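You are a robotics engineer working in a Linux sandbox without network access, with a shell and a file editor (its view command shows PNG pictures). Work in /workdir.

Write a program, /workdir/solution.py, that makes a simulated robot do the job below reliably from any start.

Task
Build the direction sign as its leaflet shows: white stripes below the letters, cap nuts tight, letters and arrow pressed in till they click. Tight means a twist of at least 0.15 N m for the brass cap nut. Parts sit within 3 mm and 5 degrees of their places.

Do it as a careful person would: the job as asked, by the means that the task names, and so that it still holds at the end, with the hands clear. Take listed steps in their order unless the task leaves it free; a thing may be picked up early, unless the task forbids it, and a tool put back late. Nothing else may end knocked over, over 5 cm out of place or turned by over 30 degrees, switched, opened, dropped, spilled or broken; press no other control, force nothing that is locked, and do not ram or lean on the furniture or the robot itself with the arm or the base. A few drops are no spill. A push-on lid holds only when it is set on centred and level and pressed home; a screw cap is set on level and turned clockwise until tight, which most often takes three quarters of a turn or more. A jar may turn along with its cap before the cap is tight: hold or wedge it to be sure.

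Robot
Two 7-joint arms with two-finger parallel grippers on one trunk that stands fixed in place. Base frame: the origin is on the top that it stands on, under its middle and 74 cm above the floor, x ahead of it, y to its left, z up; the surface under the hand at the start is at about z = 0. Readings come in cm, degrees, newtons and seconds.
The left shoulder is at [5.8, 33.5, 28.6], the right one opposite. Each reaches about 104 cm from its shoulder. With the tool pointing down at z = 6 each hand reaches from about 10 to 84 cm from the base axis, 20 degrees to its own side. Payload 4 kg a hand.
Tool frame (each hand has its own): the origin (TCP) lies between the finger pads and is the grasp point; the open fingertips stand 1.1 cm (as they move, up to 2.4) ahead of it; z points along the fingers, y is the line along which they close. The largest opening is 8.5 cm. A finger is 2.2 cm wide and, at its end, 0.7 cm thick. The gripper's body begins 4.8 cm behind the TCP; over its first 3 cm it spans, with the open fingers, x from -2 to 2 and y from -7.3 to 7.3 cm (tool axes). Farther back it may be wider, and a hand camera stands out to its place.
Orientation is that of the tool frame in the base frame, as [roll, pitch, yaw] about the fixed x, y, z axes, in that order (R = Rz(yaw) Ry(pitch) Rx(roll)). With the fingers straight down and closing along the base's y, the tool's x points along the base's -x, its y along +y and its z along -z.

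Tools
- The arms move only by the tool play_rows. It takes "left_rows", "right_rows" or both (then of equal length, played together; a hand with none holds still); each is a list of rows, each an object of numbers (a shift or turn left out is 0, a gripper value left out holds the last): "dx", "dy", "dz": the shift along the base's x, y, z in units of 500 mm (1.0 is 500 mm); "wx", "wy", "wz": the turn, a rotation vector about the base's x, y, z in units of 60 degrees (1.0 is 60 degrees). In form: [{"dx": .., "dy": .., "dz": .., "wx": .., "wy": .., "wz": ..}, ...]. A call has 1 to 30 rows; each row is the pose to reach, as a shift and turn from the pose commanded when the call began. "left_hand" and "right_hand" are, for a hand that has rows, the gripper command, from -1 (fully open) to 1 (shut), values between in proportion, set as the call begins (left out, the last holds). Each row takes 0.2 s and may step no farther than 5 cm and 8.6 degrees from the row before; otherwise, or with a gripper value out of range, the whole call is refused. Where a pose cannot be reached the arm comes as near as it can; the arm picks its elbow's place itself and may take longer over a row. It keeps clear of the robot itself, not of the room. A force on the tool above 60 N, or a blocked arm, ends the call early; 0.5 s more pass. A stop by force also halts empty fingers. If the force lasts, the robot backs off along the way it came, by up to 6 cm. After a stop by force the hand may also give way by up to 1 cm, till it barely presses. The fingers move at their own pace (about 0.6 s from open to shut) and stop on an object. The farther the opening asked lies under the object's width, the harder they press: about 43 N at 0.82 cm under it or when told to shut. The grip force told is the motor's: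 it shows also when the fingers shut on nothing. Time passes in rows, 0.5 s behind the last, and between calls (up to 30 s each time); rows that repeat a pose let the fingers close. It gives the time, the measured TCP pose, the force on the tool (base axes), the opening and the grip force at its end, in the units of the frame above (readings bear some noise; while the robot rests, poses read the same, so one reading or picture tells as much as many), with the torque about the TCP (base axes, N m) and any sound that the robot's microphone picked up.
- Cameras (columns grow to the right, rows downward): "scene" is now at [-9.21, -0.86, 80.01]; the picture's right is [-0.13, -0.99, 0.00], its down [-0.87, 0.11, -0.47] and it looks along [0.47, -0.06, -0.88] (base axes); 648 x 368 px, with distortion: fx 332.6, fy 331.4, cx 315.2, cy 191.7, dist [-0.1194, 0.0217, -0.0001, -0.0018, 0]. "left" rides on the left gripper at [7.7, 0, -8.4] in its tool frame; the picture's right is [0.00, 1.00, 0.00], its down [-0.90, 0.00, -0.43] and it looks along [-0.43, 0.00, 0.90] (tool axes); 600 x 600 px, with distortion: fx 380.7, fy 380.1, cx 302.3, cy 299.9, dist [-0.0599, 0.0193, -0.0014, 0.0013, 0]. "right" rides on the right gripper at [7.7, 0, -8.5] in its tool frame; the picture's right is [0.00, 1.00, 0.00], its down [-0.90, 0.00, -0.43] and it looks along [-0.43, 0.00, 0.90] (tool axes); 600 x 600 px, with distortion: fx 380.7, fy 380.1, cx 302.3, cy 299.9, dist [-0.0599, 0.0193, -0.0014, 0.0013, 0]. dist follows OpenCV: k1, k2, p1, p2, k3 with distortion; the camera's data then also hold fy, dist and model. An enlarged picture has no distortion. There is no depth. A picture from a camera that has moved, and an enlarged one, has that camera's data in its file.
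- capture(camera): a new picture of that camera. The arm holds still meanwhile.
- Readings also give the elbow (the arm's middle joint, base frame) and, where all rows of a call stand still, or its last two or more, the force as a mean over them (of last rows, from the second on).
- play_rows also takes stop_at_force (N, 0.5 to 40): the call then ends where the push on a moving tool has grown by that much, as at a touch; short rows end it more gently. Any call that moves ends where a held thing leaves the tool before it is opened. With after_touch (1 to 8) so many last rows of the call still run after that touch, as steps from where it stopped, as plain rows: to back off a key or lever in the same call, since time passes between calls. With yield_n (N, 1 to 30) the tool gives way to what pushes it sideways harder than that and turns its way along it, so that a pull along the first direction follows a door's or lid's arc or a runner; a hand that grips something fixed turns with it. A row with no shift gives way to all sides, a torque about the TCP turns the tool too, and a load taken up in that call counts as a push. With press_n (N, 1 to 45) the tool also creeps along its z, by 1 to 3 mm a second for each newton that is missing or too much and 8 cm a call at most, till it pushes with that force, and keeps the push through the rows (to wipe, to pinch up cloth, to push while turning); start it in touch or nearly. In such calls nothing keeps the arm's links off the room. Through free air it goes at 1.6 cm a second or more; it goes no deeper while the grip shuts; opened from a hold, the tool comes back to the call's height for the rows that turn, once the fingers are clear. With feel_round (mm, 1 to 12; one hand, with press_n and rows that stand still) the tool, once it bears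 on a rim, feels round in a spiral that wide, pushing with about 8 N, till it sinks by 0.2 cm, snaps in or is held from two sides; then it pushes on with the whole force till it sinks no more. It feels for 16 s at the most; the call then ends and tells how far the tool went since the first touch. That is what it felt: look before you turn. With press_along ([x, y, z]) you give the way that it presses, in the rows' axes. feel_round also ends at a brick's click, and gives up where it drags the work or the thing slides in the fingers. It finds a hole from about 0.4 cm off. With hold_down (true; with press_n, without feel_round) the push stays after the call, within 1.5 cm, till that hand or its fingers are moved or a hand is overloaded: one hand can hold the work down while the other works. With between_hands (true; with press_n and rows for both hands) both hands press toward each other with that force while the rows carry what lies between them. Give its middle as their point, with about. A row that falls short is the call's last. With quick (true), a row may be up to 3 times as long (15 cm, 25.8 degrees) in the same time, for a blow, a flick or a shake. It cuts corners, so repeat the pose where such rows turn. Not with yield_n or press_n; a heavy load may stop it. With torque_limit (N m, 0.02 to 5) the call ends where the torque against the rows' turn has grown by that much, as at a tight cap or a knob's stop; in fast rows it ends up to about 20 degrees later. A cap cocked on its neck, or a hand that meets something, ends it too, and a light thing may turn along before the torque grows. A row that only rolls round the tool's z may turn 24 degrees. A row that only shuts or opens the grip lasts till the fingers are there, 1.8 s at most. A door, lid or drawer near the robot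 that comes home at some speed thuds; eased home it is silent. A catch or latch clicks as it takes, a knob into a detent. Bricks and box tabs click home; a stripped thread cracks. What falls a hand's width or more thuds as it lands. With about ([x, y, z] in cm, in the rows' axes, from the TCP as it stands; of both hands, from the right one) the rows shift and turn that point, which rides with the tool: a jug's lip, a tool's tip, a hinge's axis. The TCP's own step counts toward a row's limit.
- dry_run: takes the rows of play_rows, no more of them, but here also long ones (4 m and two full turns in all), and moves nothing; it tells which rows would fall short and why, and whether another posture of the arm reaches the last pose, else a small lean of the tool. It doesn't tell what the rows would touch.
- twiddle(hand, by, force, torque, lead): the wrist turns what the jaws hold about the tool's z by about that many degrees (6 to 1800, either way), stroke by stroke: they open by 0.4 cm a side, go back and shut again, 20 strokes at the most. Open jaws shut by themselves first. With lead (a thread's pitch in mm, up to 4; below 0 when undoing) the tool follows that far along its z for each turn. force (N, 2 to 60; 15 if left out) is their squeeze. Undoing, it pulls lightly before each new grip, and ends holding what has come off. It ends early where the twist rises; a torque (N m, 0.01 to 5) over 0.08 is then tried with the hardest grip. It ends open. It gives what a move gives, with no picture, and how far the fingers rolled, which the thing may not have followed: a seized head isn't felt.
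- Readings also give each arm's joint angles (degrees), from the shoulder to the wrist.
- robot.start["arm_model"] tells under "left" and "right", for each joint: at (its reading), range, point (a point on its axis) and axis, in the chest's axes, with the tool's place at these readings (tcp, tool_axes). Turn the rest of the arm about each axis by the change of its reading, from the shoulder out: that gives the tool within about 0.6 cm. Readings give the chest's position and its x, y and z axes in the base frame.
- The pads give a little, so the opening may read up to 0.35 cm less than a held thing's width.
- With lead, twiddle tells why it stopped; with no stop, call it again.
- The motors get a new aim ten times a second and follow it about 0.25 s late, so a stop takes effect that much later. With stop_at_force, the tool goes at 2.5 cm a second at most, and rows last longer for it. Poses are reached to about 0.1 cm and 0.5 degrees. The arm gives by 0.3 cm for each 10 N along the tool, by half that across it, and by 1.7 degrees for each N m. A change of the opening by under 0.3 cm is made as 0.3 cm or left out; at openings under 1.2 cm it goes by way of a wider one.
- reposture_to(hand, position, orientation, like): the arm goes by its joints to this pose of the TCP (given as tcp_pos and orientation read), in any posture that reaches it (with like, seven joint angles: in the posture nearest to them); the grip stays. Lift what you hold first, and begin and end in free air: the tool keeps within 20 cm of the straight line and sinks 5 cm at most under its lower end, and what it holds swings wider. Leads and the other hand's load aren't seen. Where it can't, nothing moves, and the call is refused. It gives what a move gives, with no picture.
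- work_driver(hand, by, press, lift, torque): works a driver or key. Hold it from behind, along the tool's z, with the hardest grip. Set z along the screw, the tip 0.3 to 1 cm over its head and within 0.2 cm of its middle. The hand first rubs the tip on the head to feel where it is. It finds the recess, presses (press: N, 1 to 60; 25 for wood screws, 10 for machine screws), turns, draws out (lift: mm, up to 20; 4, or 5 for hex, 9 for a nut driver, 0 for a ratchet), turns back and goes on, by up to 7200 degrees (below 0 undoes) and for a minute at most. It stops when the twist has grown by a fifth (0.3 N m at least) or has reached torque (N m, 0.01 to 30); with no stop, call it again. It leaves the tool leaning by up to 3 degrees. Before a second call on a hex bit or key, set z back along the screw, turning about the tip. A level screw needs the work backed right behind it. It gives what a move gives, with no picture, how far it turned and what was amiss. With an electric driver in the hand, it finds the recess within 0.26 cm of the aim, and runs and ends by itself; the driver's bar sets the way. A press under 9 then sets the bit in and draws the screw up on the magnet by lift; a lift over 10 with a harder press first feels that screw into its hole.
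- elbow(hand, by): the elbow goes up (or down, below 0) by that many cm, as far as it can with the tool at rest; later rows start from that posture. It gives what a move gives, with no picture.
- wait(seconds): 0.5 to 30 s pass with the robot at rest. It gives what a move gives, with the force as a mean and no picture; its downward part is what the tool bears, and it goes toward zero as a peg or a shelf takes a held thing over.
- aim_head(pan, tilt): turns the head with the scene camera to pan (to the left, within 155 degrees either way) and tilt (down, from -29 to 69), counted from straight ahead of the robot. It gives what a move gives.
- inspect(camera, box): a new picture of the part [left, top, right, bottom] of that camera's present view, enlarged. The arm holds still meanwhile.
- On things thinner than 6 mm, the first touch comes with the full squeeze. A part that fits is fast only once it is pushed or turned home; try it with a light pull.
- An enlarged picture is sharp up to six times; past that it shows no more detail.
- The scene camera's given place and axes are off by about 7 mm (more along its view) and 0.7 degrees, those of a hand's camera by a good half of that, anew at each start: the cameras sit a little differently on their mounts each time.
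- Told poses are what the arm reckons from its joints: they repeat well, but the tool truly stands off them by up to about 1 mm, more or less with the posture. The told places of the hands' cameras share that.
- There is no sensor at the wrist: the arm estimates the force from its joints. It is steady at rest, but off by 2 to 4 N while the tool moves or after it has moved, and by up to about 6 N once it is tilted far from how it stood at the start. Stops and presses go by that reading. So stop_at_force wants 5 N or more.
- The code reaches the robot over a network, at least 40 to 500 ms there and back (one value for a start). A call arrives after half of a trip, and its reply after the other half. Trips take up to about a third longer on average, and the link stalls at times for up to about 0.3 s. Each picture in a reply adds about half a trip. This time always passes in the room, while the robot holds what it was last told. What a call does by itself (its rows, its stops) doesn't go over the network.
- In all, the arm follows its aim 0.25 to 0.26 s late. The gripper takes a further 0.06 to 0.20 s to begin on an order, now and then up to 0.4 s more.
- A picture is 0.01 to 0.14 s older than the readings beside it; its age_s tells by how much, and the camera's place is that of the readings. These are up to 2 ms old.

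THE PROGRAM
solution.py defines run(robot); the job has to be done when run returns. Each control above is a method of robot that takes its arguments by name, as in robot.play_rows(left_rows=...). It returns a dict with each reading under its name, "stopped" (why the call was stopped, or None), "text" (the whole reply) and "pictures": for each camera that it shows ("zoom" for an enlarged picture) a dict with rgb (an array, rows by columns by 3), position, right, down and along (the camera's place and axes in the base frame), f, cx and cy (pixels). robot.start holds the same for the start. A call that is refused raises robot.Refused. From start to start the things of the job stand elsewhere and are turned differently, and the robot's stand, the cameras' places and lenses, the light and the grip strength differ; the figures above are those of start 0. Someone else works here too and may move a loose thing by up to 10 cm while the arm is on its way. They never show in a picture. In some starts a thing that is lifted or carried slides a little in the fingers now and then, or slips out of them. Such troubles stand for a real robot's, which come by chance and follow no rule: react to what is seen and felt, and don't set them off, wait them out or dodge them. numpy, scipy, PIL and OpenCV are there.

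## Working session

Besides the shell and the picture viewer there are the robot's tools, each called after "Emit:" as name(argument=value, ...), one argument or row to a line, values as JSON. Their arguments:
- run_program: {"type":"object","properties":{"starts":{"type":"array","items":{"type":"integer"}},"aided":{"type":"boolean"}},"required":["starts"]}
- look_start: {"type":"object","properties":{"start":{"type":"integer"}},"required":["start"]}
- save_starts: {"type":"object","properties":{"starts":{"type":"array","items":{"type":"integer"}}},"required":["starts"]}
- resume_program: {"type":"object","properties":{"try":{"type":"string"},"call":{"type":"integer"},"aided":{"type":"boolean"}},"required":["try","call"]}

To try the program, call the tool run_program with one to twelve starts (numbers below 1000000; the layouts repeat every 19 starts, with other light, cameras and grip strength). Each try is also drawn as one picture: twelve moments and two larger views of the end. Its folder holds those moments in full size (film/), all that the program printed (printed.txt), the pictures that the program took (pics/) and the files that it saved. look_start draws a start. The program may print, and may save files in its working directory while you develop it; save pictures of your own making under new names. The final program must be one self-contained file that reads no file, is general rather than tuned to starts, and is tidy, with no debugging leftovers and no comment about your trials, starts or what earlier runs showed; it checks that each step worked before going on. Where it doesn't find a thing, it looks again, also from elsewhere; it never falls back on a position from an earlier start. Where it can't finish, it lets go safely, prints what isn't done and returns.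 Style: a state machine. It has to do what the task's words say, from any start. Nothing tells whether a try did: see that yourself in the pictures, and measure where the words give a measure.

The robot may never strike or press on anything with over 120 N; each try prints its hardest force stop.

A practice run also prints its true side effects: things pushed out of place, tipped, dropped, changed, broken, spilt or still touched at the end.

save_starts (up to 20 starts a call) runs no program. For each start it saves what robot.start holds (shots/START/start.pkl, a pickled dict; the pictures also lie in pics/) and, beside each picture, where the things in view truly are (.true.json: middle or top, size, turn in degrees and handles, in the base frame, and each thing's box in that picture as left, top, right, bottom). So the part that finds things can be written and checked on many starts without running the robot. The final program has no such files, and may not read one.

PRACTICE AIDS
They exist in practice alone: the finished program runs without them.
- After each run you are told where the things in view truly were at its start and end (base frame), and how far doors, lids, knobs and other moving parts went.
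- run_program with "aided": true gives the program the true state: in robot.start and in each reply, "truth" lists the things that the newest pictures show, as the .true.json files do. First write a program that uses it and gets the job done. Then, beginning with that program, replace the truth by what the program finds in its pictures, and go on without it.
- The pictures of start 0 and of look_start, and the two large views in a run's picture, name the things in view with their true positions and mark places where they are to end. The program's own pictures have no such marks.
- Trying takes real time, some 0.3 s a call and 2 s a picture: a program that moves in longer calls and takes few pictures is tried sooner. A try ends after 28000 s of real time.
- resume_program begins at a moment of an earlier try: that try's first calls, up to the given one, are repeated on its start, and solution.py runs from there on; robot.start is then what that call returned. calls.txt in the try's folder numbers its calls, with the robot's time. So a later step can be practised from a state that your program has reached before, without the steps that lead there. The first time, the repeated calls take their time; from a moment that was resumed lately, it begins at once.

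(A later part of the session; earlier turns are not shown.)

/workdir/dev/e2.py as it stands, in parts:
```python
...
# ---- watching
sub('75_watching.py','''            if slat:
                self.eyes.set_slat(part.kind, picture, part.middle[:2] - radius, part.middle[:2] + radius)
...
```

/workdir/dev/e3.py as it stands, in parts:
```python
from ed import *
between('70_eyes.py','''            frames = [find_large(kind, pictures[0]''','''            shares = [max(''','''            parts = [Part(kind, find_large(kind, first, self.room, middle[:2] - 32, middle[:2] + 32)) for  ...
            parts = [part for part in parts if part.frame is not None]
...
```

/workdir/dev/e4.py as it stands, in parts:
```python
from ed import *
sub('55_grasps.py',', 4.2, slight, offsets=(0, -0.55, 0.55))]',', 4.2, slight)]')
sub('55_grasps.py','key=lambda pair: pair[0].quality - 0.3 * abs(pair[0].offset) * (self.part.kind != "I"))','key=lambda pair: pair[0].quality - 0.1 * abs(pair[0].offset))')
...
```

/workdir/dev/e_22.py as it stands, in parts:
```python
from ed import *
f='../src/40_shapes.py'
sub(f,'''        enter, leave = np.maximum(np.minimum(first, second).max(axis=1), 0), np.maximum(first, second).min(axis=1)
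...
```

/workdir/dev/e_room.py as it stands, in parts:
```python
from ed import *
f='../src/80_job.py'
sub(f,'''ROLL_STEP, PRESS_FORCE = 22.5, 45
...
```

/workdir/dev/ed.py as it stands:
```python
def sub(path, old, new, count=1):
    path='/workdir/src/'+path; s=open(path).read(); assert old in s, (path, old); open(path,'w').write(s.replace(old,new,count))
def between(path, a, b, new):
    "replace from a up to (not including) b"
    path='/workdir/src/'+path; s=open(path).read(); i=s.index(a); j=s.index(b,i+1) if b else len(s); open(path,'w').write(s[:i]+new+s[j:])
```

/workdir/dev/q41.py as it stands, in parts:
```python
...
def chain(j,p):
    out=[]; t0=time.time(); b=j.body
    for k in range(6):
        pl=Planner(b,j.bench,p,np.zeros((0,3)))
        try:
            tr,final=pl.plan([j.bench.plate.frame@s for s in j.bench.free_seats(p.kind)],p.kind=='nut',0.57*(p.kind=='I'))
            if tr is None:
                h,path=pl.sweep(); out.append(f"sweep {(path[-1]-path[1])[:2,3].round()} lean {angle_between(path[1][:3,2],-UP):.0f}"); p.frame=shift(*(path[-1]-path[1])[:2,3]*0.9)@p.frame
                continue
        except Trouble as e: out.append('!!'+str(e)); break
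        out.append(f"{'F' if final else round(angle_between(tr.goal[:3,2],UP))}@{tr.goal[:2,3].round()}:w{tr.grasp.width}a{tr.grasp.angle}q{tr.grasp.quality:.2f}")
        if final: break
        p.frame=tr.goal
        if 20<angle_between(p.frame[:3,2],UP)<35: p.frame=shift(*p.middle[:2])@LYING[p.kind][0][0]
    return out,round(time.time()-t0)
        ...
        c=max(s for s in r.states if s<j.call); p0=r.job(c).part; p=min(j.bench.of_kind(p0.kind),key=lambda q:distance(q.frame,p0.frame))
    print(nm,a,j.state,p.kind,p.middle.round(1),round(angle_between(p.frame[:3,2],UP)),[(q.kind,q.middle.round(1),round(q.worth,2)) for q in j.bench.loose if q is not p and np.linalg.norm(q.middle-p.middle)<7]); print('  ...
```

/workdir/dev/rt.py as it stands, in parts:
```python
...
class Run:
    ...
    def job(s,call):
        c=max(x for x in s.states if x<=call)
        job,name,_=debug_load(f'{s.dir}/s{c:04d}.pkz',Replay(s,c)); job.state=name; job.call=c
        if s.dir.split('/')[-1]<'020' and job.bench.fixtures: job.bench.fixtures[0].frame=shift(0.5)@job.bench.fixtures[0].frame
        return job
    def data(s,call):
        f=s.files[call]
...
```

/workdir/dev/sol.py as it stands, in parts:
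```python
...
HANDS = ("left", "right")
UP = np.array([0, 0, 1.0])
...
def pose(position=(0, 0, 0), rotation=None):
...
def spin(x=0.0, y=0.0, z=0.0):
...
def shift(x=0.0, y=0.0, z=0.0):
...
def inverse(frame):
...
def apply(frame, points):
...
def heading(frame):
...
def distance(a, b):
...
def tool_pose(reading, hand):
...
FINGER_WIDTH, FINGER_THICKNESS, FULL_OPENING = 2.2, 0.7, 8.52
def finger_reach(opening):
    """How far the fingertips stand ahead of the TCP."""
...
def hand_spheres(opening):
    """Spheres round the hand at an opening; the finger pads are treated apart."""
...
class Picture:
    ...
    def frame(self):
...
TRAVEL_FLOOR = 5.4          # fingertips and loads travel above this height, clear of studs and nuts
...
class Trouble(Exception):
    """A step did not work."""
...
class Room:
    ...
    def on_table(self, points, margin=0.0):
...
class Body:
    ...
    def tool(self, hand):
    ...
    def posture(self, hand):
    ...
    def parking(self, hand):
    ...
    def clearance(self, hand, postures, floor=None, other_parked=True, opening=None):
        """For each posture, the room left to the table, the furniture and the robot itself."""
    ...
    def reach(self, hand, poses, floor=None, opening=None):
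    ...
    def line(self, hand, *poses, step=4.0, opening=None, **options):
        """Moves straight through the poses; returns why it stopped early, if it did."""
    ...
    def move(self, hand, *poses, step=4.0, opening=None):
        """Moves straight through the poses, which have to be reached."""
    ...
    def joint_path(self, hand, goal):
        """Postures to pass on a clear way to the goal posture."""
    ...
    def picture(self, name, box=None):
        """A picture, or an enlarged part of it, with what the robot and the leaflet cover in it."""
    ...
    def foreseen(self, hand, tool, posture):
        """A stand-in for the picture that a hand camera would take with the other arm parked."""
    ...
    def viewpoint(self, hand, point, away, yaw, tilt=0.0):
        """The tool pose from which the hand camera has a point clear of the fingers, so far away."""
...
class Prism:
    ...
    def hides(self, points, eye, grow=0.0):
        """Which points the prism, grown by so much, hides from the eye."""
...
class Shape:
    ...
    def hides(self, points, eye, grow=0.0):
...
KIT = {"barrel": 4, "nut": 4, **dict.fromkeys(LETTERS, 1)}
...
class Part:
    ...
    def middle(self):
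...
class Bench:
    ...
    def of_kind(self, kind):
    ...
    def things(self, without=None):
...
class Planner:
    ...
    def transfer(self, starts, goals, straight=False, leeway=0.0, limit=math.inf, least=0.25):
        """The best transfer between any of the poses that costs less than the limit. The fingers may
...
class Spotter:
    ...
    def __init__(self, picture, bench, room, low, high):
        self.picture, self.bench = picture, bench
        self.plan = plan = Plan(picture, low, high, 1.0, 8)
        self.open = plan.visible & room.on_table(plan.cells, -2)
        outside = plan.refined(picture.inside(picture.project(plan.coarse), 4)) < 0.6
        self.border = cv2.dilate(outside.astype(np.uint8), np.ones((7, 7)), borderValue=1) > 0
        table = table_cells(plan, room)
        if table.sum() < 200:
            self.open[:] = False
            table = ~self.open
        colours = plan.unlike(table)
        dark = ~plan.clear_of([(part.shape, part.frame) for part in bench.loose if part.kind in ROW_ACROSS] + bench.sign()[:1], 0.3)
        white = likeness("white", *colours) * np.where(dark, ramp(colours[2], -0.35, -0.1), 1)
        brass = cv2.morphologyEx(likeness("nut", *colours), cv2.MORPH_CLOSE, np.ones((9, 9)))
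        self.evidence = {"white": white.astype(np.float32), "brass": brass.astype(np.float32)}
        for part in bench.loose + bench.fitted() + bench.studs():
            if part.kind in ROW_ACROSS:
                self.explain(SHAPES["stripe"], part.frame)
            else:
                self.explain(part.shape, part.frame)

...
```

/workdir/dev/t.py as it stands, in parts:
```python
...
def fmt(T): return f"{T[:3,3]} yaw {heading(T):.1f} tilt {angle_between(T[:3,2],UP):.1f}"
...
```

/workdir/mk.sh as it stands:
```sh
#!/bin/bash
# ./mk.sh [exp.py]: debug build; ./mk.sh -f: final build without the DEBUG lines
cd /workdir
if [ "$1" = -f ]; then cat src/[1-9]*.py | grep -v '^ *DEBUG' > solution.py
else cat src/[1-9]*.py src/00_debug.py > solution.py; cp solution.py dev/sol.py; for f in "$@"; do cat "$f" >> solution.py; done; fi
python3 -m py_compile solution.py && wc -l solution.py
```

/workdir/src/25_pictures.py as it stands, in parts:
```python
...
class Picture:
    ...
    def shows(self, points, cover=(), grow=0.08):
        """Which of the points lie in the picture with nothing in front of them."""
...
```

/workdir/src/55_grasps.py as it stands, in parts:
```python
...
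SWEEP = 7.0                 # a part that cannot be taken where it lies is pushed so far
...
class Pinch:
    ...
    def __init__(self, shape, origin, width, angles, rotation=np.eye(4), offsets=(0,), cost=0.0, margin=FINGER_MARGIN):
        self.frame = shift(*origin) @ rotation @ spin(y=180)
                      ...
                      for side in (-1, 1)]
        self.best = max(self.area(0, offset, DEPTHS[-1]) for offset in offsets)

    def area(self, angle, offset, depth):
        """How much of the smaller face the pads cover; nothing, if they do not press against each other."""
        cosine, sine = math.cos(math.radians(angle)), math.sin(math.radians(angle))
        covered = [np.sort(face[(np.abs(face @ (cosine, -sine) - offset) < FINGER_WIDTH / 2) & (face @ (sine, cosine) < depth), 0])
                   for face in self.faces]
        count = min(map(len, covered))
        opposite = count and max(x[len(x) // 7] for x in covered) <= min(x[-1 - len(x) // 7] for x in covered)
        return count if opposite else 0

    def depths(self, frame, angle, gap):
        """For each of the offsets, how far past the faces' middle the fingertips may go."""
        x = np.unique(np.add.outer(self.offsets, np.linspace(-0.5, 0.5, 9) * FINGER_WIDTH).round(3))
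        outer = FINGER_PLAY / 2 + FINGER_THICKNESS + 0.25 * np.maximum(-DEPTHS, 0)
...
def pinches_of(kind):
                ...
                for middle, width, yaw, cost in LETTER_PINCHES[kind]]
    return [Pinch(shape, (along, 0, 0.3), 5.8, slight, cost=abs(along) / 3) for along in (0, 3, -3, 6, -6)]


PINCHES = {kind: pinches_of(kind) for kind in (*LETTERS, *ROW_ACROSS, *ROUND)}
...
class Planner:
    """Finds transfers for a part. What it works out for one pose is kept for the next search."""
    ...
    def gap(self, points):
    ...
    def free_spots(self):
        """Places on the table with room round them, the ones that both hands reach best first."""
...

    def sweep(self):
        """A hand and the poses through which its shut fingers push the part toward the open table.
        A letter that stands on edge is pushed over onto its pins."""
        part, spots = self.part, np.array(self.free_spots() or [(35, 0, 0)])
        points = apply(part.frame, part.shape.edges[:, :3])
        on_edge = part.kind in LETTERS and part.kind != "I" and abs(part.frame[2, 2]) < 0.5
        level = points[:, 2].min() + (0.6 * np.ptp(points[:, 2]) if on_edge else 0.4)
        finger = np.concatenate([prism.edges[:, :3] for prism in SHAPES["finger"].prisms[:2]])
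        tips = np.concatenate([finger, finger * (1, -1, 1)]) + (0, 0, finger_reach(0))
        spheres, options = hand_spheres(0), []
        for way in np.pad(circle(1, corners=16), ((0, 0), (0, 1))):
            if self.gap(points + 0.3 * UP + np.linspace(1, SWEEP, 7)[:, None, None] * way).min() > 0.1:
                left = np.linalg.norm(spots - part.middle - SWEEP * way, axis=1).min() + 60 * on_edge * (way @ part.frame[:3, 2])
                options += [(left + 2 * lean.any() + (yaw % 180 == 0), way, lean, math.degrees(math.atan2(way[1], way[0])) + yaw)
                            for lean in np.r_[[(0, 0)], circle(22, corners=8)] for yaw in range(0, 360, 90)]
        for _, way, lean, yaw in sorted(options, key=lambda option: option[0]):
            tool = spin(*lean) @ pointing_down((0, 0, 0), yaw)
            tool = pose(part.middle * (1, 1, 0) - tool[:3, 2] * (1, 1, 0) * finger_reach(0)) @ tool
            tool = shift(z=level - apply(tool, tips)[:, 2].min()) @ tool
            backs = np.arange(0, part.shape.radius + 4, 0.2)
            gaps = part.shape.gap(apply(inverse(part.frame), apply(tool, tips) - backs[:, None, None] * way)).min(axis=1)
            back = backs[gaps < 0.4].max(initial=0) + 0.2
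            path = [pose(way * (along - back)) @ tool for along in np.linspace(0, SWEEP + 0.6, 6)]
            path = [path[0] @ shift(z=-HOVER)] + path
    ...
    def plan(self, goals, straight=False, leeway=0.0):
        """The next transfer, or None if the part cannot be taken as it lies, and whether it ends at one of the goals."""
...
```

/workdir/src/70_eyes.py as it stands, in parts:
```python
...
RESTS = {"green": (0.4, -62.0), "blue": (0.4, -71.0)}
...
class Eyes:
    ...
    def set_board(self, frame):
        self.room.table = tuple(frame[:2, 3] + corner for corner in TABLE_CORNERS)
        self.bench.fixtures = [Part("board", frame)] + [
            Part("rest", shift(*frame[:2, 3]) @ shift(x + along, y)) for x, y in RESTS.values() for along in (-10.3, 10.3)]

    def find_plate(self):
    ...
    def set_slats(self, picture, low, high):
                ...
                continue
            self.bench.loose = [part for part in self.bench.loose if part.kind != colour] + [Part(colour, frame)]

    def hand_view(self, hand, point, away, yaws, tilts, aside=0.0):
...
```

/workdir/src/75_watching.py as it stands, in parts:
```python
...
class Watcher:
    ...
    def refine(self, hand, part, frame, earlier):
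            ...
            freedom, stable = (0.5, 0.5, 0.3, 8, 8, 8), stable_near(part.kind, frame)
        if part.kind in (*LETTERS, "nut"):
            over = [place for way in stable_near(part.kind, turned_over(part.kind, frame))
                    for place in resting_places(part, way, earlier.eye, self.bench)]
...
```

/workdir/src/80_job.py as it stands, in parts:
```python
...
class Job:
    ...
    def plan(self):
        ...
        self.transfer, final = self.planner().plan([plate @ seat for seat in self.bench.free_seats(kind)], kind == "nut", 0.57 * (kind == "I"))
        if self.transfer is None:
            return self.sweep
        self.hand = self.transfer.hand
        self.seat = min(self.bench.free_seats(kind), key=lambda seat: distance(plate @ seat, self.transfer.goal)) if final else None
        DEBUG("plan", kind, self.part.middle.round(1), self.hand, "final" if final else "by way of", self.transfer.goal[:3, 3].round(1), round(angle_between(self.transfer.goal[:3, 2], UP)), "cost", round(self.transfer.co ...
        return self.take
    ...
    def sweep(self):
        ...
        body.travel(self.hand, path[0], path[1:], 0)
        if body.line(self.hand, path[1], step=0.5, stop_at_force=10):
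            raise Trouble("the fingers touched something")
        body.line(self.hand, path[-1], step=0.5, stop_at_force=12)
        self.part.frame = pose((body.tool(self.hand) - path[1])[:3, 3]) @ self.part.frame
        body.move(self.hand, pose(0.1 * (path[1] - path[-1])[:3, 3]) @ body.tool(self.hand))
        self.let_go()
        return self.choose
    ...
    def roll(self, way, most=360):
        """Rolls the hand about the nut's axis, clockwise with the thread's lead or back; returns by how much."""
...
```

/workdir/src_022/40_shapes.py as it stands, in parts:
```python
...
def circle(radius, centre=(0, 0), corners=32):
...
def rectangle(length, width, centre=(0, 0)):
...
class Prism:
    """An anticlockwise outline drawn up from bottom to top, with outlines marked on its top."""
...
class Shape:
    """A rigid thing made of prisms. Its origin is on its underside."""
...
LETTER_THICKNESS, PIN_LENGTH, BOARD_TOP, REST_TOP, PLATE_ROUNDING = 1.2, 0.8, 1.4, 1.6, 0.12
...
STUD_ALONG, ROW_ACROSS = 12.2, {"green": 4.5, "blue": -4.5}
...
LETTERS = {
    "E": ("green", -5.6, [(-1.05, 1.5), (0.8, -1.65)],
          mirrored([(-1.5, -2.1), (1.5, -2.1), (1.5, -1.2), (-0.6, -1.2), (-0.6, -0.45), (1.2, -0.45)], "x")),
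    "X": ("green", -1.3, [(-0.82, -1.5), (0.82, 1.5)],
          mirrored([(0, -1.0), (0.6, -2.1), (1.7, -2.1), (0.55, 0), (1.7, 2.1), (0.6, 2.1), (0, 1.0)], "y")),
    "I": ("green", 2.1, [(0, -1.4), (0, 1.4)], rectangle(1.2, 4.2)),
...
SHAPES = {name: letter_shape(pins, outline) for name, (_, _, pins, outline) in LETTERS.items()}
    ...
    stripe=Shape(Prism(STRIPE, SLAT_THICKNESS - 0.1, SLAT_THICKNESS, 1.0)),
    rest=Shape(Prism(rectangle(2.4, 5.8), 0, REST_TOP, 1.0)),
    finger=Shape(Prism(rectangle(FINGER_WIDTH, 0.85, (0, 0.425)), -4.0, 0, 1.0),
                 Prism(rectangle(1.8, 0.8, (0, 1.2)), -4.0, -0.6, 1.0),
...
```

View /workdir/view/a.png

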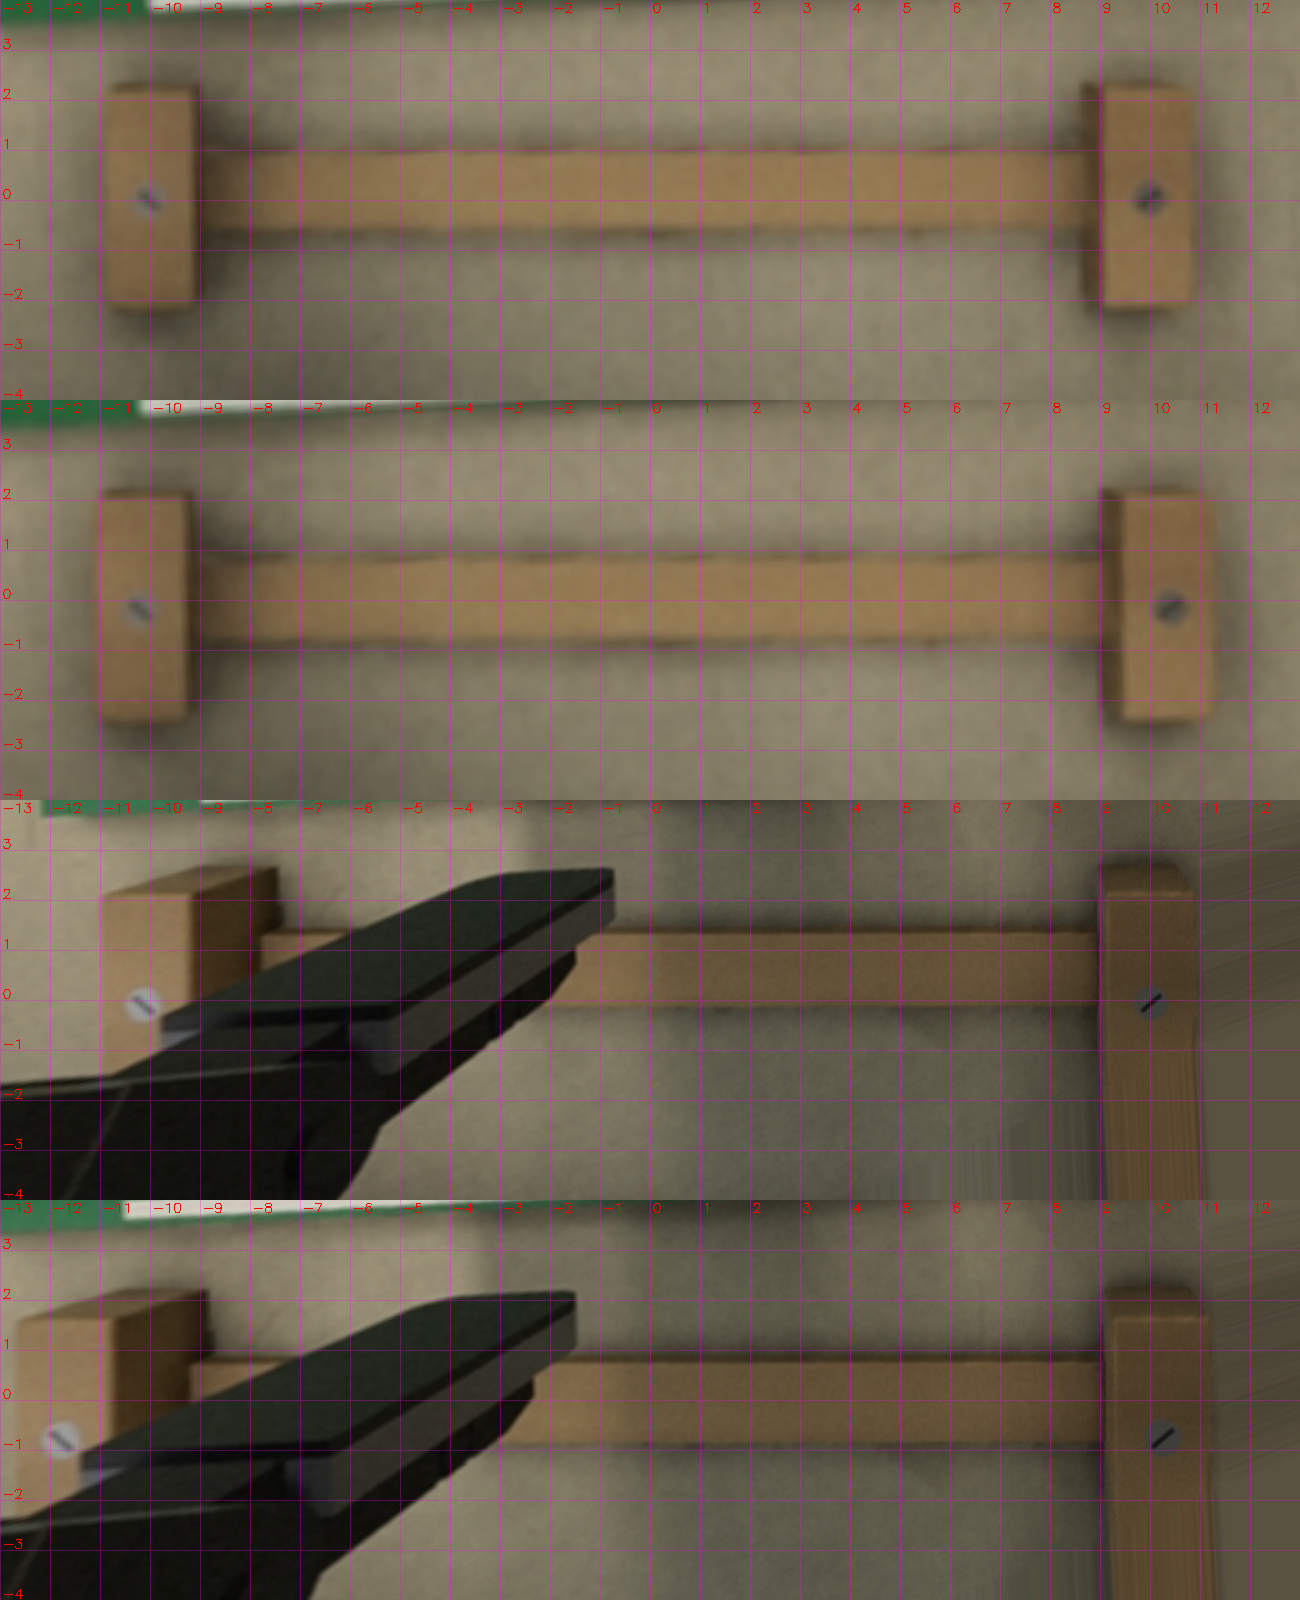

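```bash
cd /workdir/dev && python3 - <<'E'
from ed import *
sub('40_shapes.py','''    rest=Shape(Prism(rectangle(2.4, 5.8), 0, REST_TOP, 1.0)),
''','''    rest=Shape(Prism(rectangle(20, 1.6), 0, 0.4, 1.0), *(Prism(rectangle(1.8, 4.4, (x, 0)), 0, REST_TOP, 1.0) for x in (-10, 10))),
''')
sub('70_eyes.py','''[Part("board", frame)] + [
            Part("rest", shift(*frame[:2, 3]) @ shift(x + along, y)) for x, y in RESTS.values() for along in (-10.3, 10.3)]
''','''[Part("board", frame)] + [Part("rest", shift(*frame[:2, 3] + place)) for place in RESTS.values()]
''')
sub('55_grasps.py','''5.8, slight, cost=abs(along) / 3) for along''','''5.8, slight, cost=abs(along) / 3, margin=0.0) for along''')
sub('75_watching.py','''        if part.kind in (*LETTERS, "nut"):
            over''','''        if part.kind in ROW_ACROSS:
            stable = [shift(*frame[:2, 3], level) @ spin(z=heading(frame)) for level in (0, REST_TOP) if abs(frame[2, 3] - level) < 0.6]
        if part.kind in (*LETTERS, "nut"):
            over''')
between('55_grasps.py','''    def sweep(self):''','''        for _, way, lean, yaw in sorted(options''','''    def sweep(self):
        """A hand and the poses through which its shut fingers push the part toward the open table.
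        A letter that stands on edge is pushed over onto its pins, a barrel or nut so that it does not roll."""
        part, spots = self.part, np.array(self.free_spots() or [(35, 0, 0)])
        points = apply(part.frame, part.shape.edges[:, :3])
        on_edge = part.kind in KIT and part.kind != "I" and abs(part.frame[2, 2]) < 0.5
        level = points[:, 2].min() + (0.6 * np.ptp(points[:, 2]) if on_edge else min(0.4, part.shape.top / 3))
        finger = np.concatenate([prism.edges[:, :3] for prism in SHAPES["finger"].prisms[:2]])
        tips = np.concatenate([finger, finger * (1, -1, 1)]) + (0, 0, finger_reach(0))
        spheres, options, firm = hand_spheres(0), [], copy.copy(self.bench)
        firm.loose = [other for other in firm.loose if other.kind in ROW_ACROSS]
        room = min(0.1, firm.gap(points + 0.3 * UP, part).min() - 0.1)
        for way in np.pad(circle(1, corners=16), ((0, 0), (0, 1))) @ spin(z=-heading(part.frame) * (part.kind in ROW_ACROSS))[:3, :3]:
            swept = points + 0.3 * UP + np.linspace(1, SWEEP, 7)[:, None, None] * way
            if firm.gap(swept, part).min() > room and self.body.room.on_table(swept, 2).all():
                facing = way @ part.frame[:3, 2]
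                left = (np.linalg.norm(spots - part.middle - SWEEP * way, axis=1).min() + 200 * (self.gap(swept).min() < 0.1)
                        + on_edge * (60 * facing if part.kind in LETTERS else -8 * abs(facing)))
                options += [(left + 2 * lean.any() + (yaw % 180 == 0), way, lean, math.degrees(math.atan2(way[1], way[0])) + yaw)
                            for lean in np.r_[[(0, 0)], circle(22, corners=8)] for yaw in range(0, 360, 90)]
''')
sub('80_job.py','''        if self.transfer is None:
            return self.sweep
''','''        if self.transfer is None:
            doubtful = [part for part in self.bench.loose if part is not self.part and part.worth < 0.4 and distance(part.frame, self.part.frame) < 6]
            self.bench.loose = [part for part in self.bench.loose if part not in doubtful]
            return self.plan() if doubtful else self.sweep
''')
s=open('rt.py').read().replace("        return job\n","        if s.dir.split('/')[-1]<'023' and job.bench.fixtures: job.eyes.set_board(job.bench.fixtures[0].frame)\n        return job\n");open('rt.py','w').write(s)
s=open('q41.py').read().replace("        pl=Planner(b","        j.bench.loose=[q for q in j.bench.loose if q is p or q.worth>=.4]\n        pl=Planner(b");open('q41.py','w').write(s)
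E
cd .. && ./mk.sh && cd dev && grep -n "fixtures" ../src/*.py | cut -c1-170; python3 q41.py 022_start5 212 339 022_start6 662 022_start13 2007
```

```text
2796 solution.py
../src/50_bench.py:99:        self.fixtures = []      # the wooden board and the slats' rests
../src/50_bench.py:144:        return [(part.shape, part.frame) for part in self.fixtures + self.loose if part is not without] + self.sign()
../src/70_eyes.py:41:        self.bench.fixtures = [Part("board", frame)] + [Part("rest", shift(*frame[:2, 3] + place)) for place in RESTS.values()]
../src/70_eyes.py:147:        board, = self.calibrate("left", ["board"], self.bench.fixtures[0].middle)
../src/75_watching.py:110:        cover = [(part.shape, part.frame) for part in bench.fixtures + bench.loose]
../src/80_job.py:110:            pushed = [part for part in self.bench.fixtures + self.bench.loose
022_start5 212 recover barrel [31.3  1.9  0.3] 91 []
    ['89@[24.  1.]:w1.8a0q0.57', 'F@[ 40. -30.]:w1.88a-45q0.53'] 8
022_start5 339 choose green [ 37.6 -37.7   0. ] 1 []
    ['!!the green can be neither taken nor pushed from where it lies'] 0
022_start6 662 choose nut [46.   1.3  1.1] 90 [('C', array([48.8,  1.4,  1.3]), 0.79)]
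    ['sweep [ 0. -8.] lean 22', '0@[36.  0.]:w2.19a45q0.29', 'F@[16. -2.]:w2.19a0q0.83'] 2
022_start13 2007 choose C [65.  25.7  1.3] 15 [('arrow', array([66.1, 26.6,  1.4]), 0.26)]
    ['0@[46.  0.]:w3.2a45q1.00', 'F@[27. -3.]:w4.2a0q0.83'] 2
```

```bash
cd /workdir/dev && python3 - <<'E'
from rt import *
r=Run('022_start5'); j=r.job(339); p=j.bench.of_kind('green')[0]
print(fmt(p.frame),fmt(j.bench.plate.frame),[fmt(f.frame) for f in j.bench.fixtures],fmt(j.body.room.leaflet))
pts=apply(p.frame,p.shape.edges[:,:3])
for sh,fr in j.bench.things(p): 
    g=sh.gap(apply(inverse(fr),pts+.3*UP)).min()
    if g<3: print(fr[:3,3],g)
print([t for t in r.replies[337][2]['truth'] if 'green' in t['name']] if 'truth' in r.replies[337][2] else None)
E
python3 q34.py 022_start5 339
```

```text
[ 37.63  -37.724  -0.266] yaw 0.5 tilt 0.5 [ 34.957 -18.536  -0.078] yaw -87.2 tilt 0.1 ['[36.725 18.992 -0.155] yaw -0.1 tilt 0.1', '[ 37.125 -43.008   0.   ] yaw 0.0 tilt 0.0', '[ 37.125 -52.008   0.   ] yaw 0.0 tilt 0.0'] [ 53.    -12.908   0.   ] yaw 0.0 tilt 0.0
[ 37.125 -43.008   0.   ] 0.08533333333333334
[ 34.957 -18.536  -0.078] 0.44
[{'name': 'green sign slat', 'centre': [37.8, -37.7, 0.3], 'size': [28.0, 5.8, 0.6], 'yaw': 1.0, 'tilt': 0, 'foot_top_z': [0.0, 0.6]}]
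339 choose green [ 37.63  -37.724  -0.266] yaw 0.5 tilt 0.5 mid [ 37.63 -37.72   0.03] 1.0
     green sign slat [37.8, -37.7, 0.3] 1.0 0
     standoff barrel [40.0, -30.4, 2.1] -84.0 180
```

View /workdir/view/a.png

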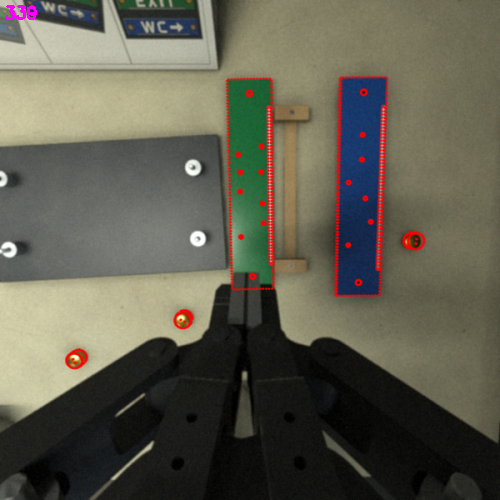

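```bash
cd /workdir/dev && python3 - <<'E'
from ed import *
sub('70_eyes.py','''            self.bench.loose = [part for part in self.bench.loose if part.kind != colour] + [Part(colour, frame)]
''','''            ray, sunk = frame[:3, 3] - picture.eye, min(frame[2, 3], 0)
            self.bench.loose = [part for part in self.bench.loose if part.kind != colour] + [Part(colour, pose(-sunk * ray / ray[2]) @ frame)]
''')
sub('55_grasps.py','''        A letter that stands on edge is pushed over onto its pins, a barrel or nut so that it does not roll."""''','''        A letter that stands on edge is pushed over onto its pins, a barrel or nut so that it does not roll.
        A slat is dragged by its top."""''')
sub('55_grasps.py','''        on_edge = part.kind in KIT and part.kind != "I" and abs(part.frame[2, 2]) < 0.5
        level = points[:, 2].min() + (0.6 * np.ptp(points[:, 2]) if on_edge else min(0.4, part.shape.top / 3))
''','''        slat, on_edge = part.kind in ROW_ACROSS, part.kind != "I" and abs(part.frame[2, 2]) < 0.5
        level = part.middle[2] + 0.1 if slat else points[:, 2].min() + (0.6 * np.ptp(points[:, 2]) if on_edge else 0.4)
''')
sub('55_grasps.py','heading(part.frame) * (part.kind in ROW_ACROSS))','heading(part.frame) * slat)')
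sub('55_grasps.py','''            back = backs[gaps < 0.4].max(initial=0) + 0.2
''','''            back = 0 if slat else backs[gaps < 0.4].max(initial=0) + 0.2
''')
sub('80_job.py','''        if body.line(self.hand, path[1], step=0.5, stop_at_force=10):
            raise Trouble("the fingers touched something")
        body.line(self.hand, path[-1], step=0.5, stop_at_force=12)
''','''        if body.line(self.hand, path[1], step=0.5, stop_at_force=12):
            raise Trouble("the fingers touched something")
        body.line(self.hand, path[-1], step=0.5, stop_at_force=15)
''')
sub('80_job.py','''        body.move(self.hand, pose(0.1 * (path[1] - path[-1])[:3, 3]) @ body.tool(self.hand))
''','''        body.move(self.hand, pose(0.1 * (path[1] - path[-1])[:3, 3] + 0.4 * UP) @ body.tool(self.hand))
''')
s=open('q41.py').read().replace("    print(nm,a","    if p.kind in ROW_ACROSS: p.frame[2,3]=max(p.frame[2,3],0)\n    print(nm,a");open('q41.py','w').write(s)
E
cd .. && ./mk.sh && cd dev && python3 q41.py 022_start5 339; W=200 ./L 022_start4 1700 1745; W=200 ./L 022_start4 600 625 
```

```text
2798 solution.py
022_start5 339 choose green [ 37.6 -37.7   0.3] 1 []
    ['sweep [8. 0.] lean 0', 'F@[ 39. -18.]:w5.8a0q1.00'] 0
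[1701 4256s] in hand C [-0.016 0.002 -0.018 0.164 0.382 -0.105] 0.89 opening 4.2
[1702 4256s] plate [32.123 -6.873 -0.013] -90.81 [-0.007 0.022 -0.011 -0. 0.018 -0.048] 0.7 0.7
[1702 4256s] seat blue [-0.011 0.018 -0.003 -0.001 0.003 -0.184] 0.89
[1702 4256s] == insert C left cpu 446
[1703 4259s] over the seat [-0.032 -0.01 0.009 0.077 0.143 0.226] [ 1.4 -0.4 0.8]
[1704 4261s] inserted C height 0.07 False [0. 1. 1.] [-0.072 0.021 -0.001 -0.121 -0.156 0.124]
[1704 4261s] == release C left cpu 446
[1706 4264s] == check C left cpu 446
[1707 4264s] seated C [-0.001 0.021 0.099 0.261 0.485 0.423] 0.96 [32.129 -6.882 -0.013] -90.97
[1707 4264s] == press C left cpu 447
[1710 4270s] touch [-0.001 0.002 0.13 ] [ 2.4 -0.4 3.8]
[1711 4274s] > play_rows ['heard: snap']
[1711 4274s] pressed [ 0.009 0.022 -0.02 ] [-2.9 10.1 43.4] 1
[1714 4278s] == check C left cpu 447
[1715 4278s] seated C [-0.007 -0.009 -0.025 0.388 0.045 0.095] 0.93 [32.156 -6.857 -0.015] -90.95
[1715 4278s] == choose C left cpu 447
[1715 4278s] plan arrow [19.7 39.1 1.4] left final [ 27.6 -12.5 3.6] 0 cost 4.6 grasp 1.2 24 0 -0.0 0.55
[1715 4278s] == look arrow left cpu 447
[1718 4284s] seen left ('arrow', [19.7, 39.1, 1.4], 0.71)
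[1718 4284s] plan arrow [19.7 39.1 1.4] left final [ 27.6 -12.5 3.6] 0 cost 4.6 grasp 1.2 24 0 -0.0 0.55
[1718 4284s] == take arrow left cpu 448
[1721 4288s] refined arrow [19.68 39.08 1.404] [-0. 0. 0. -0. -0.08 -0.08] [0.93 0.87] [ 145. -226. -231. -25. 142. 142. 48. 143.] 3 1 tilt 0
[1723 4292s] > play_rows ['stopped in row 4 (left hand): touch']
[1723 4292s] TROUBLE the fingers touched something [19.9 39. 4.6] 2.04
[1723 4292s] == recover arrow left cpu 449
[1724 4294s] == choose arrow left cpu 449
[1724 4294s] plan arrow [19.7 39.1 1.4] left final [ 27.6 -12.5 3.6] 0 cost 4.7 grasp 1.2 24 0 -0.0 0.55
[1724 4294s] == look arrow left cpu 449
[1726 4296s] seen left ('arrow', [19.7, 39.1, 1.4], 0.71)
[1726 4296s] plan arrow [19.7 39.1 1.4] left final [ 27.6 -12.5 3.6] 0 cost 4.6 grasp 1.2 24 0 -0.0 0.55
[1726 4296s] == take arrow left cpu 450
[1728 4298s] refined arrow [19.67 39.09 1.383] [-0.01 0.01 -0.02 -0.01 -0.07 -0.04] [0.94 0.87] [ 151. -225. -222. -19. 145. 147. 144. 146.] 3 1 tilt 0
[1730 4303s] > play_rows ['stopped in row 4 (left hand): touch']
[1730 4303s] TROUBLE the fingers touched something [20. 39. 4.6] 2.04
[1730 4303s] == recover arrow left cpu 451
[1731 4304s] == choose arrow left cpu 451
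[1731 4304s] reposture left [ 15. 27. 29. 137. -5. 41. 30.] [ 0. -25. 0. 75. 0. 108. 30.]
[1733 4309s] large plate 0.72
[1733 4309s] large fit plate [32. -7.4 0.1] -91 0.4 0.45
[1734 4309s] leaflet 0.87
[1744 4309s] seen scene
[1744 4309s] seen scene
[1744 4309s] seen scene
[1744 4309s] seen scene
[1744 4309s] seen scene ('W', [21.1, -1.7, 1.4], 0.56)
[1744 4309s] seen scene
[1744 4309s] seen scene
[1744 4309s] seen scene
[1744 4309s] seen scene
[1744 4309s] plan arrow [19.7 39.1 1.4] left final [ 27.4 -13.1 3.6] 0 cost 4.7 grasp 1.2 24 0 -0.0 0.55
[1744 4309s] == look arrow left cpu 453
[600 1322s] seen left
[600 1322s] reposture left [138. 18. 6. 102. 10. 71. 43.] [118. -46. -28. 76. 14. 107. 87.]
[601 1328s] reposture left [143. -34. -42. 76. 32. 117. 59.] [ 0. -25. 0. 75. 0. 108. 43.]
[605 1342s] seen right
[606 1346s] reposture right [ -1. 23. -23. 109. 37. 64. -66.] [-129. -6. 0. 132. -2. 69. -5.]
[609 1354s] seen right
[609 1354s] reposture right [-127. -7. 2. 132. -2. 69. -5.] [ 0. -25. 0. 75. 0. 108. -5.]
[613 1367s] seen left ('arrow', [19.7, 39.1, 1.4], 0.44)
[617 1379s] seen right
[621 1389s] seen left ('I', [46.2, 14.2, 0.9], 0.61)
[621 1389s] == look I left cpu 99
[621 1389s] TROUBLE no camera gets a view of the place [57.5 20.7 23.4] 0.0
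[621 1389s] == recover I left cpu 100
[621 1389s] == choose I left cpu 100
[623 1396s] large plate 0.78
[623 1396s] large fit plate [32. -7.5 0.1] -91 0.4 0.48
[624 1396s] leaflet 0.84
```

```bash
cd /workdir/dev && python3 q34.py 022_start4 1718 1721; python3 - <<'E'
from rt import *
r=Run('022_start4'); j=r.job(1721); b=j.body
rep=r.replies[1723][2]; print({k:v for k,v in rep.items() if k.startswith('left')}); print(r.replies[1722][2]['left_force'],r.replies[1722][2]['left_joint angles'])
T=tool_pose(rep,'left'); print(T); print(b.clearance('left',np.array(rep['left_joint angles']),None,False,2.0), fmt(j.transfer.start@j.transfer.grasp.tool))
c,rad=b.arms['left'].spheres(np.array(rep['left_joint angles']),2); print(np.c_[c[0],rad,np.linalg.norm(c[0][:,:2]-b.arms['left'].shoulder[:2],axis=1)-rad-4.8][8:21].round(1))
E
```

```text
1718 take arrow [19.683 39.075  0.8  ] yaw -11.2 tilt 0.0 mid [19.68 39.07  1.4 ] 0.71
     white pinned arrow [19.6, 39.1, 1.0] -11.0 0
1721 recover arrow [19.681 39.08   0.804] yaw -11.2 tilt 0.1 mid [19.68 39.08  1.4 ] 0.71
     white pinned arrow [19.6, 39.1, 1.0] -11.0 0
{'left_tcp_pos': [19.92, 39.02, 4.63], 'left_orientation': [180.0, 23.9, -11.2], 'left_force': [0.4, 1.0, 1.5], 'left_ft_torque': [-0.22, -0.12, 0.07], 'left_gripper_width': 2.04, 'left_finger_force': 0.0, 'left_joint angles': [11.1, 34.0, 25.7, 141.1, -8.5, 30.0, 32.9], 'left_elbow': [29.41, 29.0, 63.29], "left joints allow a turn about the tool's z of": [260.0, -310.0]}
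[0.3, -0.1, 1.6] [12.4, 32.2, 27.0, 139.9, -7.5, 33.2, 31.9]
[[ 0.897 -0.194 -0.397 19.92 ]
 [-0.178 -0.981  0.079 39.02 ]
 [-0.405  0.    -0.914  4.63 ]
 [ 0.     0.     0.     1.   ]]
[6.394] [19.477 39.115  3.625] yaw -11.1 tilt 156.0
[[31.5 34.7 40.5  4.2 16.6]
 [32.2 36.6 32.9  5.2 16.5]
 [29.5 37.1 26.6  4.5 14.5]
 [27.5 37.5 22.   4.5 12.7]
 [25.9 37.8 18.3  4.3 11.4]
 [24.3 38.2 14.7  4.  10.2]
 [22.7 38.5 11.   2.8 10. ]
 [30.4 34.4 16.1  2.3 17.4]
 [31.4 39.3 16.1  2.3 19.1]
 [31.5 36.7 10.9  2.2 18.8]
 [19.8 39.1 15.2  1.7  8.6]
 [20.6 38.9 16.9  1.7  9.2]
 [21.9 33.1 11.6  1.6  9.5]]
```

View /workdir/view/a.png

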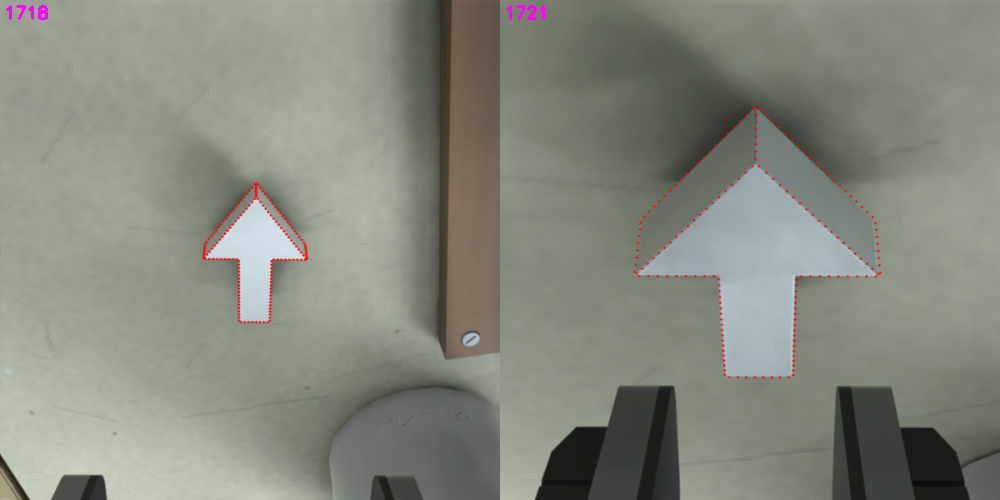

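```bash
cd /workdir/dev && python3 - <<'E'
from ed import *
sub('55_grasps.py','''        self.best = max(''','''        points = apply(inverse(self.frame), shape.edges[:, :3])
        self.in_the_way = points[np.abs(points[:, 1]) > width / 2 + 0.15][:, ::2]
        self.best = max(''')
between('55_grasps.py','''        """How much of the smaller face''','''        count = min(map''','''        """How much of the smaller face the pads cover; nothing, if they do not press against each other
        or would meet the part elsewhere."""
        cosine, sine = math.cos(math.radians(angle)), math.sin(math.radians(angle))

        def under_pads(points, margin=0.0):
            return points[(np.abs(points @ (cosine, -sine) - offset) < FINGER_WIDTH / 2 + margin) & (points @ (sine, cosine) < depth + margin)]

        if len(under_pads(self.in_the_way, 0.15)):
            return 0
        covered = [np.sort(under_pads(face)[:, 0]) for face in self.faces]
''')
E
cd .. && ./mk.sh && cd dev && python3 - <<'E'
from rt import *
for k in ('T','arrow','I','barrel','nut'):
    for p in PINCHES[k]: print(k,p.width,p.best,len(p.in_the_way),[p.area(0,o,0.5) for o in p.offsets],[p.area(24,o,0.5) for o in p.offsets])
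for nm,c in (('022_start4',621),('022_start12',747)):
    r=Run(nm); j=r.job(c); b=j.body; print(j.state,b.parked,[b.posture(h).round() for h in HANDS])
    print([ (h,b.clearance(h,b.posture(h),None,False),b.clearance(h,b.posture(h),TRAVEL_FLOOR,False),b.tool(h)[:3,3]) for h in HANDS])
    for h in HANDS:
        try: print(b.joint_path(h,b.parking(h)))
        except Exception as e: print(e)
E
W=200 ./L 022_start12 735 760
```

```text
2806 solution.py
T 4.2 120 0 [88, 110, 110, 110, 88] [87, 111, 111, 111, 87]
T 0.9 264 320 [0, 242, 242, 242, 209] [0, 0, 241, 212, 162]
T 3.2 120 0 [88, 110, 110, 110, 88] [87, 111, 111, 111, 87]
arrow 1.2 264 96 [0, 0, 242, 231, 187] [0, 0, 0, 207, 152]
arrow 5.2 24 0 [22, 22, 22, 22, 22] [23, 23, 23, 23, 23]
arrow 3.8 12 0 [11, 11, 11, 11, 11] [11, 11, 11, 11, 11]
I 4.2 144 0 [121, 132, 132, 132, 132, 132, 132, 132, 132] [124, 131, 132, 132, 132, 132, 132, 131, 124]
I 1.2 264 0 [242] [241]
I 1.2 0 336 [0] [0]
barrel 1.88 144 0 [112, 112, 112, 112, 112] [112, 116, 116, 116, 115]
barrel 1.8 282 0 [186, 222, 232, 222, 199] [193, 224, 233, 224, 194]
nut 2.19 96 0 [88, 88, 88, 88, 88] [90, 90, 90, 90, 90]
choose {'right'} [array([   1.,   26.,  -11.,   90.,   -5.,   52., -142.]), array([  -4.,  -25.,   -1.,   75.,   -2.,  108., -112.])]
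[('left', array([0.829]), array([0.829]), array([57.524, 20.712, 23.421])), ('right', array([16.959]), array([16.959]), array([ 23.91, -32.92,  58.24]))]
[array([   0.,  -25.,    0.,   75.,    0.,  108., -130.])]
[array([   0. ,  -25. ,    0. ,   75. ,    0. ,  108. , -112.4])]
choose {'left'} [array([ 18., -25.,   4.,  75.,   7., 109., 119.]), array([ 62.,  40.,  10.,  86., -10.,  36.,   5.])]
[('left', array([17.219]), array([17.219]), array([23.89, 32.86, 58.22])), ('right', array([9.601]), array([6.049]), array([41.895, 18.684, 13.924]))]
[array([  0. , -25. ,   0. ,  75. ,   0. , 108. , 119.4])]
[array([  0. , -25. ,   0. ,  75. ,   0. , 108. ,   5.1])]
[736 1368s] refined I [50.54 29.434 0.578] [ 0.02 -0.01 -0.01 -0.11 0. 0.01] [0.99 0.93] [134. 26. 128. 127.] 1 1 tilt 90
[739 1372s] gripped 4.2 38.4 [-1.5 -2.5 1.1] [ 0.009 0.028 -0.053 0.062 -0.101 -0.12 ]
[740 1374s] == aim I right cpu 109
[740 1374s] reposture right [ 62. 53. -0. 88. 115. 21. -132.] [ 55. 46. 2. 55. -25. 54. -10.]
[744 1387s] TESTDROP I [45.5 23.6 12.7]
[744 1387s] TROUBLE test drop [45.5 23.7 12.7] 8.4
[744 1387s] == recover I right cpu 109
[747 1391s] seen right ('I', [46.4, 14.9, 0.6], 0.62)
[747 1391s] == choose I right cpu 110
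[747 1391s] plan I [46.4 14.9 0.6] right final [28.7 5.3 3.6] 0 cost 4.5 grasp 4.2 40 -0.41 0.07 0.56
[747 1391s] == look I right cpu 110
[747 1391s] TROUBLE no camera gets a view of the place [41.9 18.7 13.9] 0.0
[747 1391s] == recover I right cpu 110
[747 1391s] == choose I right cpu 110
[750 1396s] seen right
[753 1400s] seen right ('I', [39.4, 2.4, 5.6], 0.26)
[753 1400s] plan I [39.4 2.4 5.6] left final [28.7 5.3 3.6] 0 cost 3.6 grasp 1.2 -45 0 0.12 0.77
[753 1400s] == look I left cpu 119
[753 1400s] reposture right [ 70. 22. 28. 98. -1. 53. -44.] [ 0. -25. 0. 75. 0. 108. -44.]
[754 1413s] reposture left [ 18. -25. 4. 75. 7. 109. 119.] [ 60. 13. 0. 119. 26. 39. -74.]
[757 1424s] seen left
[759 1430s] seen left
[759 1430s] == choose left cpu 128
[759 1430s] reposture left [ 70. 22. 6. 82. 18. 82. -107.] [-41. -5. 0. 129. -1. 71. -3.]
```

```bash
cd /workdir/dev && python3 - <<'E'
from ed import *
sub('55_grasps.py','under_pads(self.in_the_way, 0.15)','under_pads(self.in_the_way, 0.05)')
E
cd .. && ./mk.sh && cd dev && python3 - <<'E'
from rt import *
for nm,c in (('022_start12',747),):
    r=Run(nm); j=r.job(c); b=j.body; print(fmt(b.room.leaflet))
    pt=np.array([46.4,14.9,.6])
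    for h in HANDS:
      for yaw in range(0,360,60):
        for tilt in (20,-15):
            tool=b.viewpoint(h,pt,24,yaw,tilt); post,cost=b.reach(h,[tool],TRAVEL_FLOOR)
            if post is not None:
                p=b.foreseen(h,tool,post); print(h,yaw,tilt,round(cost,1),p.shows(pt[None],grow=2),[bool(sh.hides(apply(inverse(fr),pt[None]),apply(inverse(fr),p.eye),2)[0]) for sh,fr in p.cover])
E
sed -n '/def shows/,/^$/p' ../src/25_pictures.py
```

```text
2806 solution.py
[47.    -6.541  0.   ] yaw -1.5 tilt 0.0
left 0 -15 0.0 [False] [True, False, False, False]
left 60 20 0.0 [False] [True, False, False, False]
left 60 -15 0.0 [False] [True, False, False, False]
left 120 20 0.0 [False] [True, False, False, False]
left 120 -15 0.0 [False] [True, False, False, False]
left 180 20 0.0 [False] [True, False, False, False]
left 240 20 0.0 [False] [True, False, False, False]
left 240 -15 0.0 [False] [True, False, False, False]
left 300 20 0.5 [False] [True, False, False, False]
left 300 -15 0.0 [False] [True, False, False, False]
right 0 -15 0.0 [False] [True, False, False, False]
right 60 -15 0.4 [False] [True, False, False, False]
right 120 20 0.0 [False] [True, False, False, False]
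right 120 -15 0.0 [False] [True, False, False, False]
right 180 20 0.0 [False] [True, False, False, False]
right 240 20 0.0 [False] [True, False, False, False]
right 300 20 0.6 [False] [True, False, False, False]
right 300 -15 0.0 [False] [True, False, False, False]
    def shows(self, points, cover=(), grow=0.08):
        """Which of the points lie in the picture with nothing in front of them."""
        eye = self.eye
        shown = self.inside(self.project(points), 4)
        centres = self.spheres[:, :3] - eye
        rays = points[shown] - eye
        along = np.clip(unit(rays) @ centres.T, 0, np.linalg.norm(rays, axis=1)[:, None])
        aside = np.sum(centres ** 2, axis=1) - 2 * along * (unit(rays) @ centres.T) + along ** 2
        shown[shown] = (aside > (self.spheres[:, 3] + grow) ** 2).all(axis=1)
        for shape, frame in (*cover, *self.cover):
            back = inverse(frame)
            shown[shown] = ~shape.hides(apply(back, points[shown]), apply(back, eye), grow)
        return shown
```

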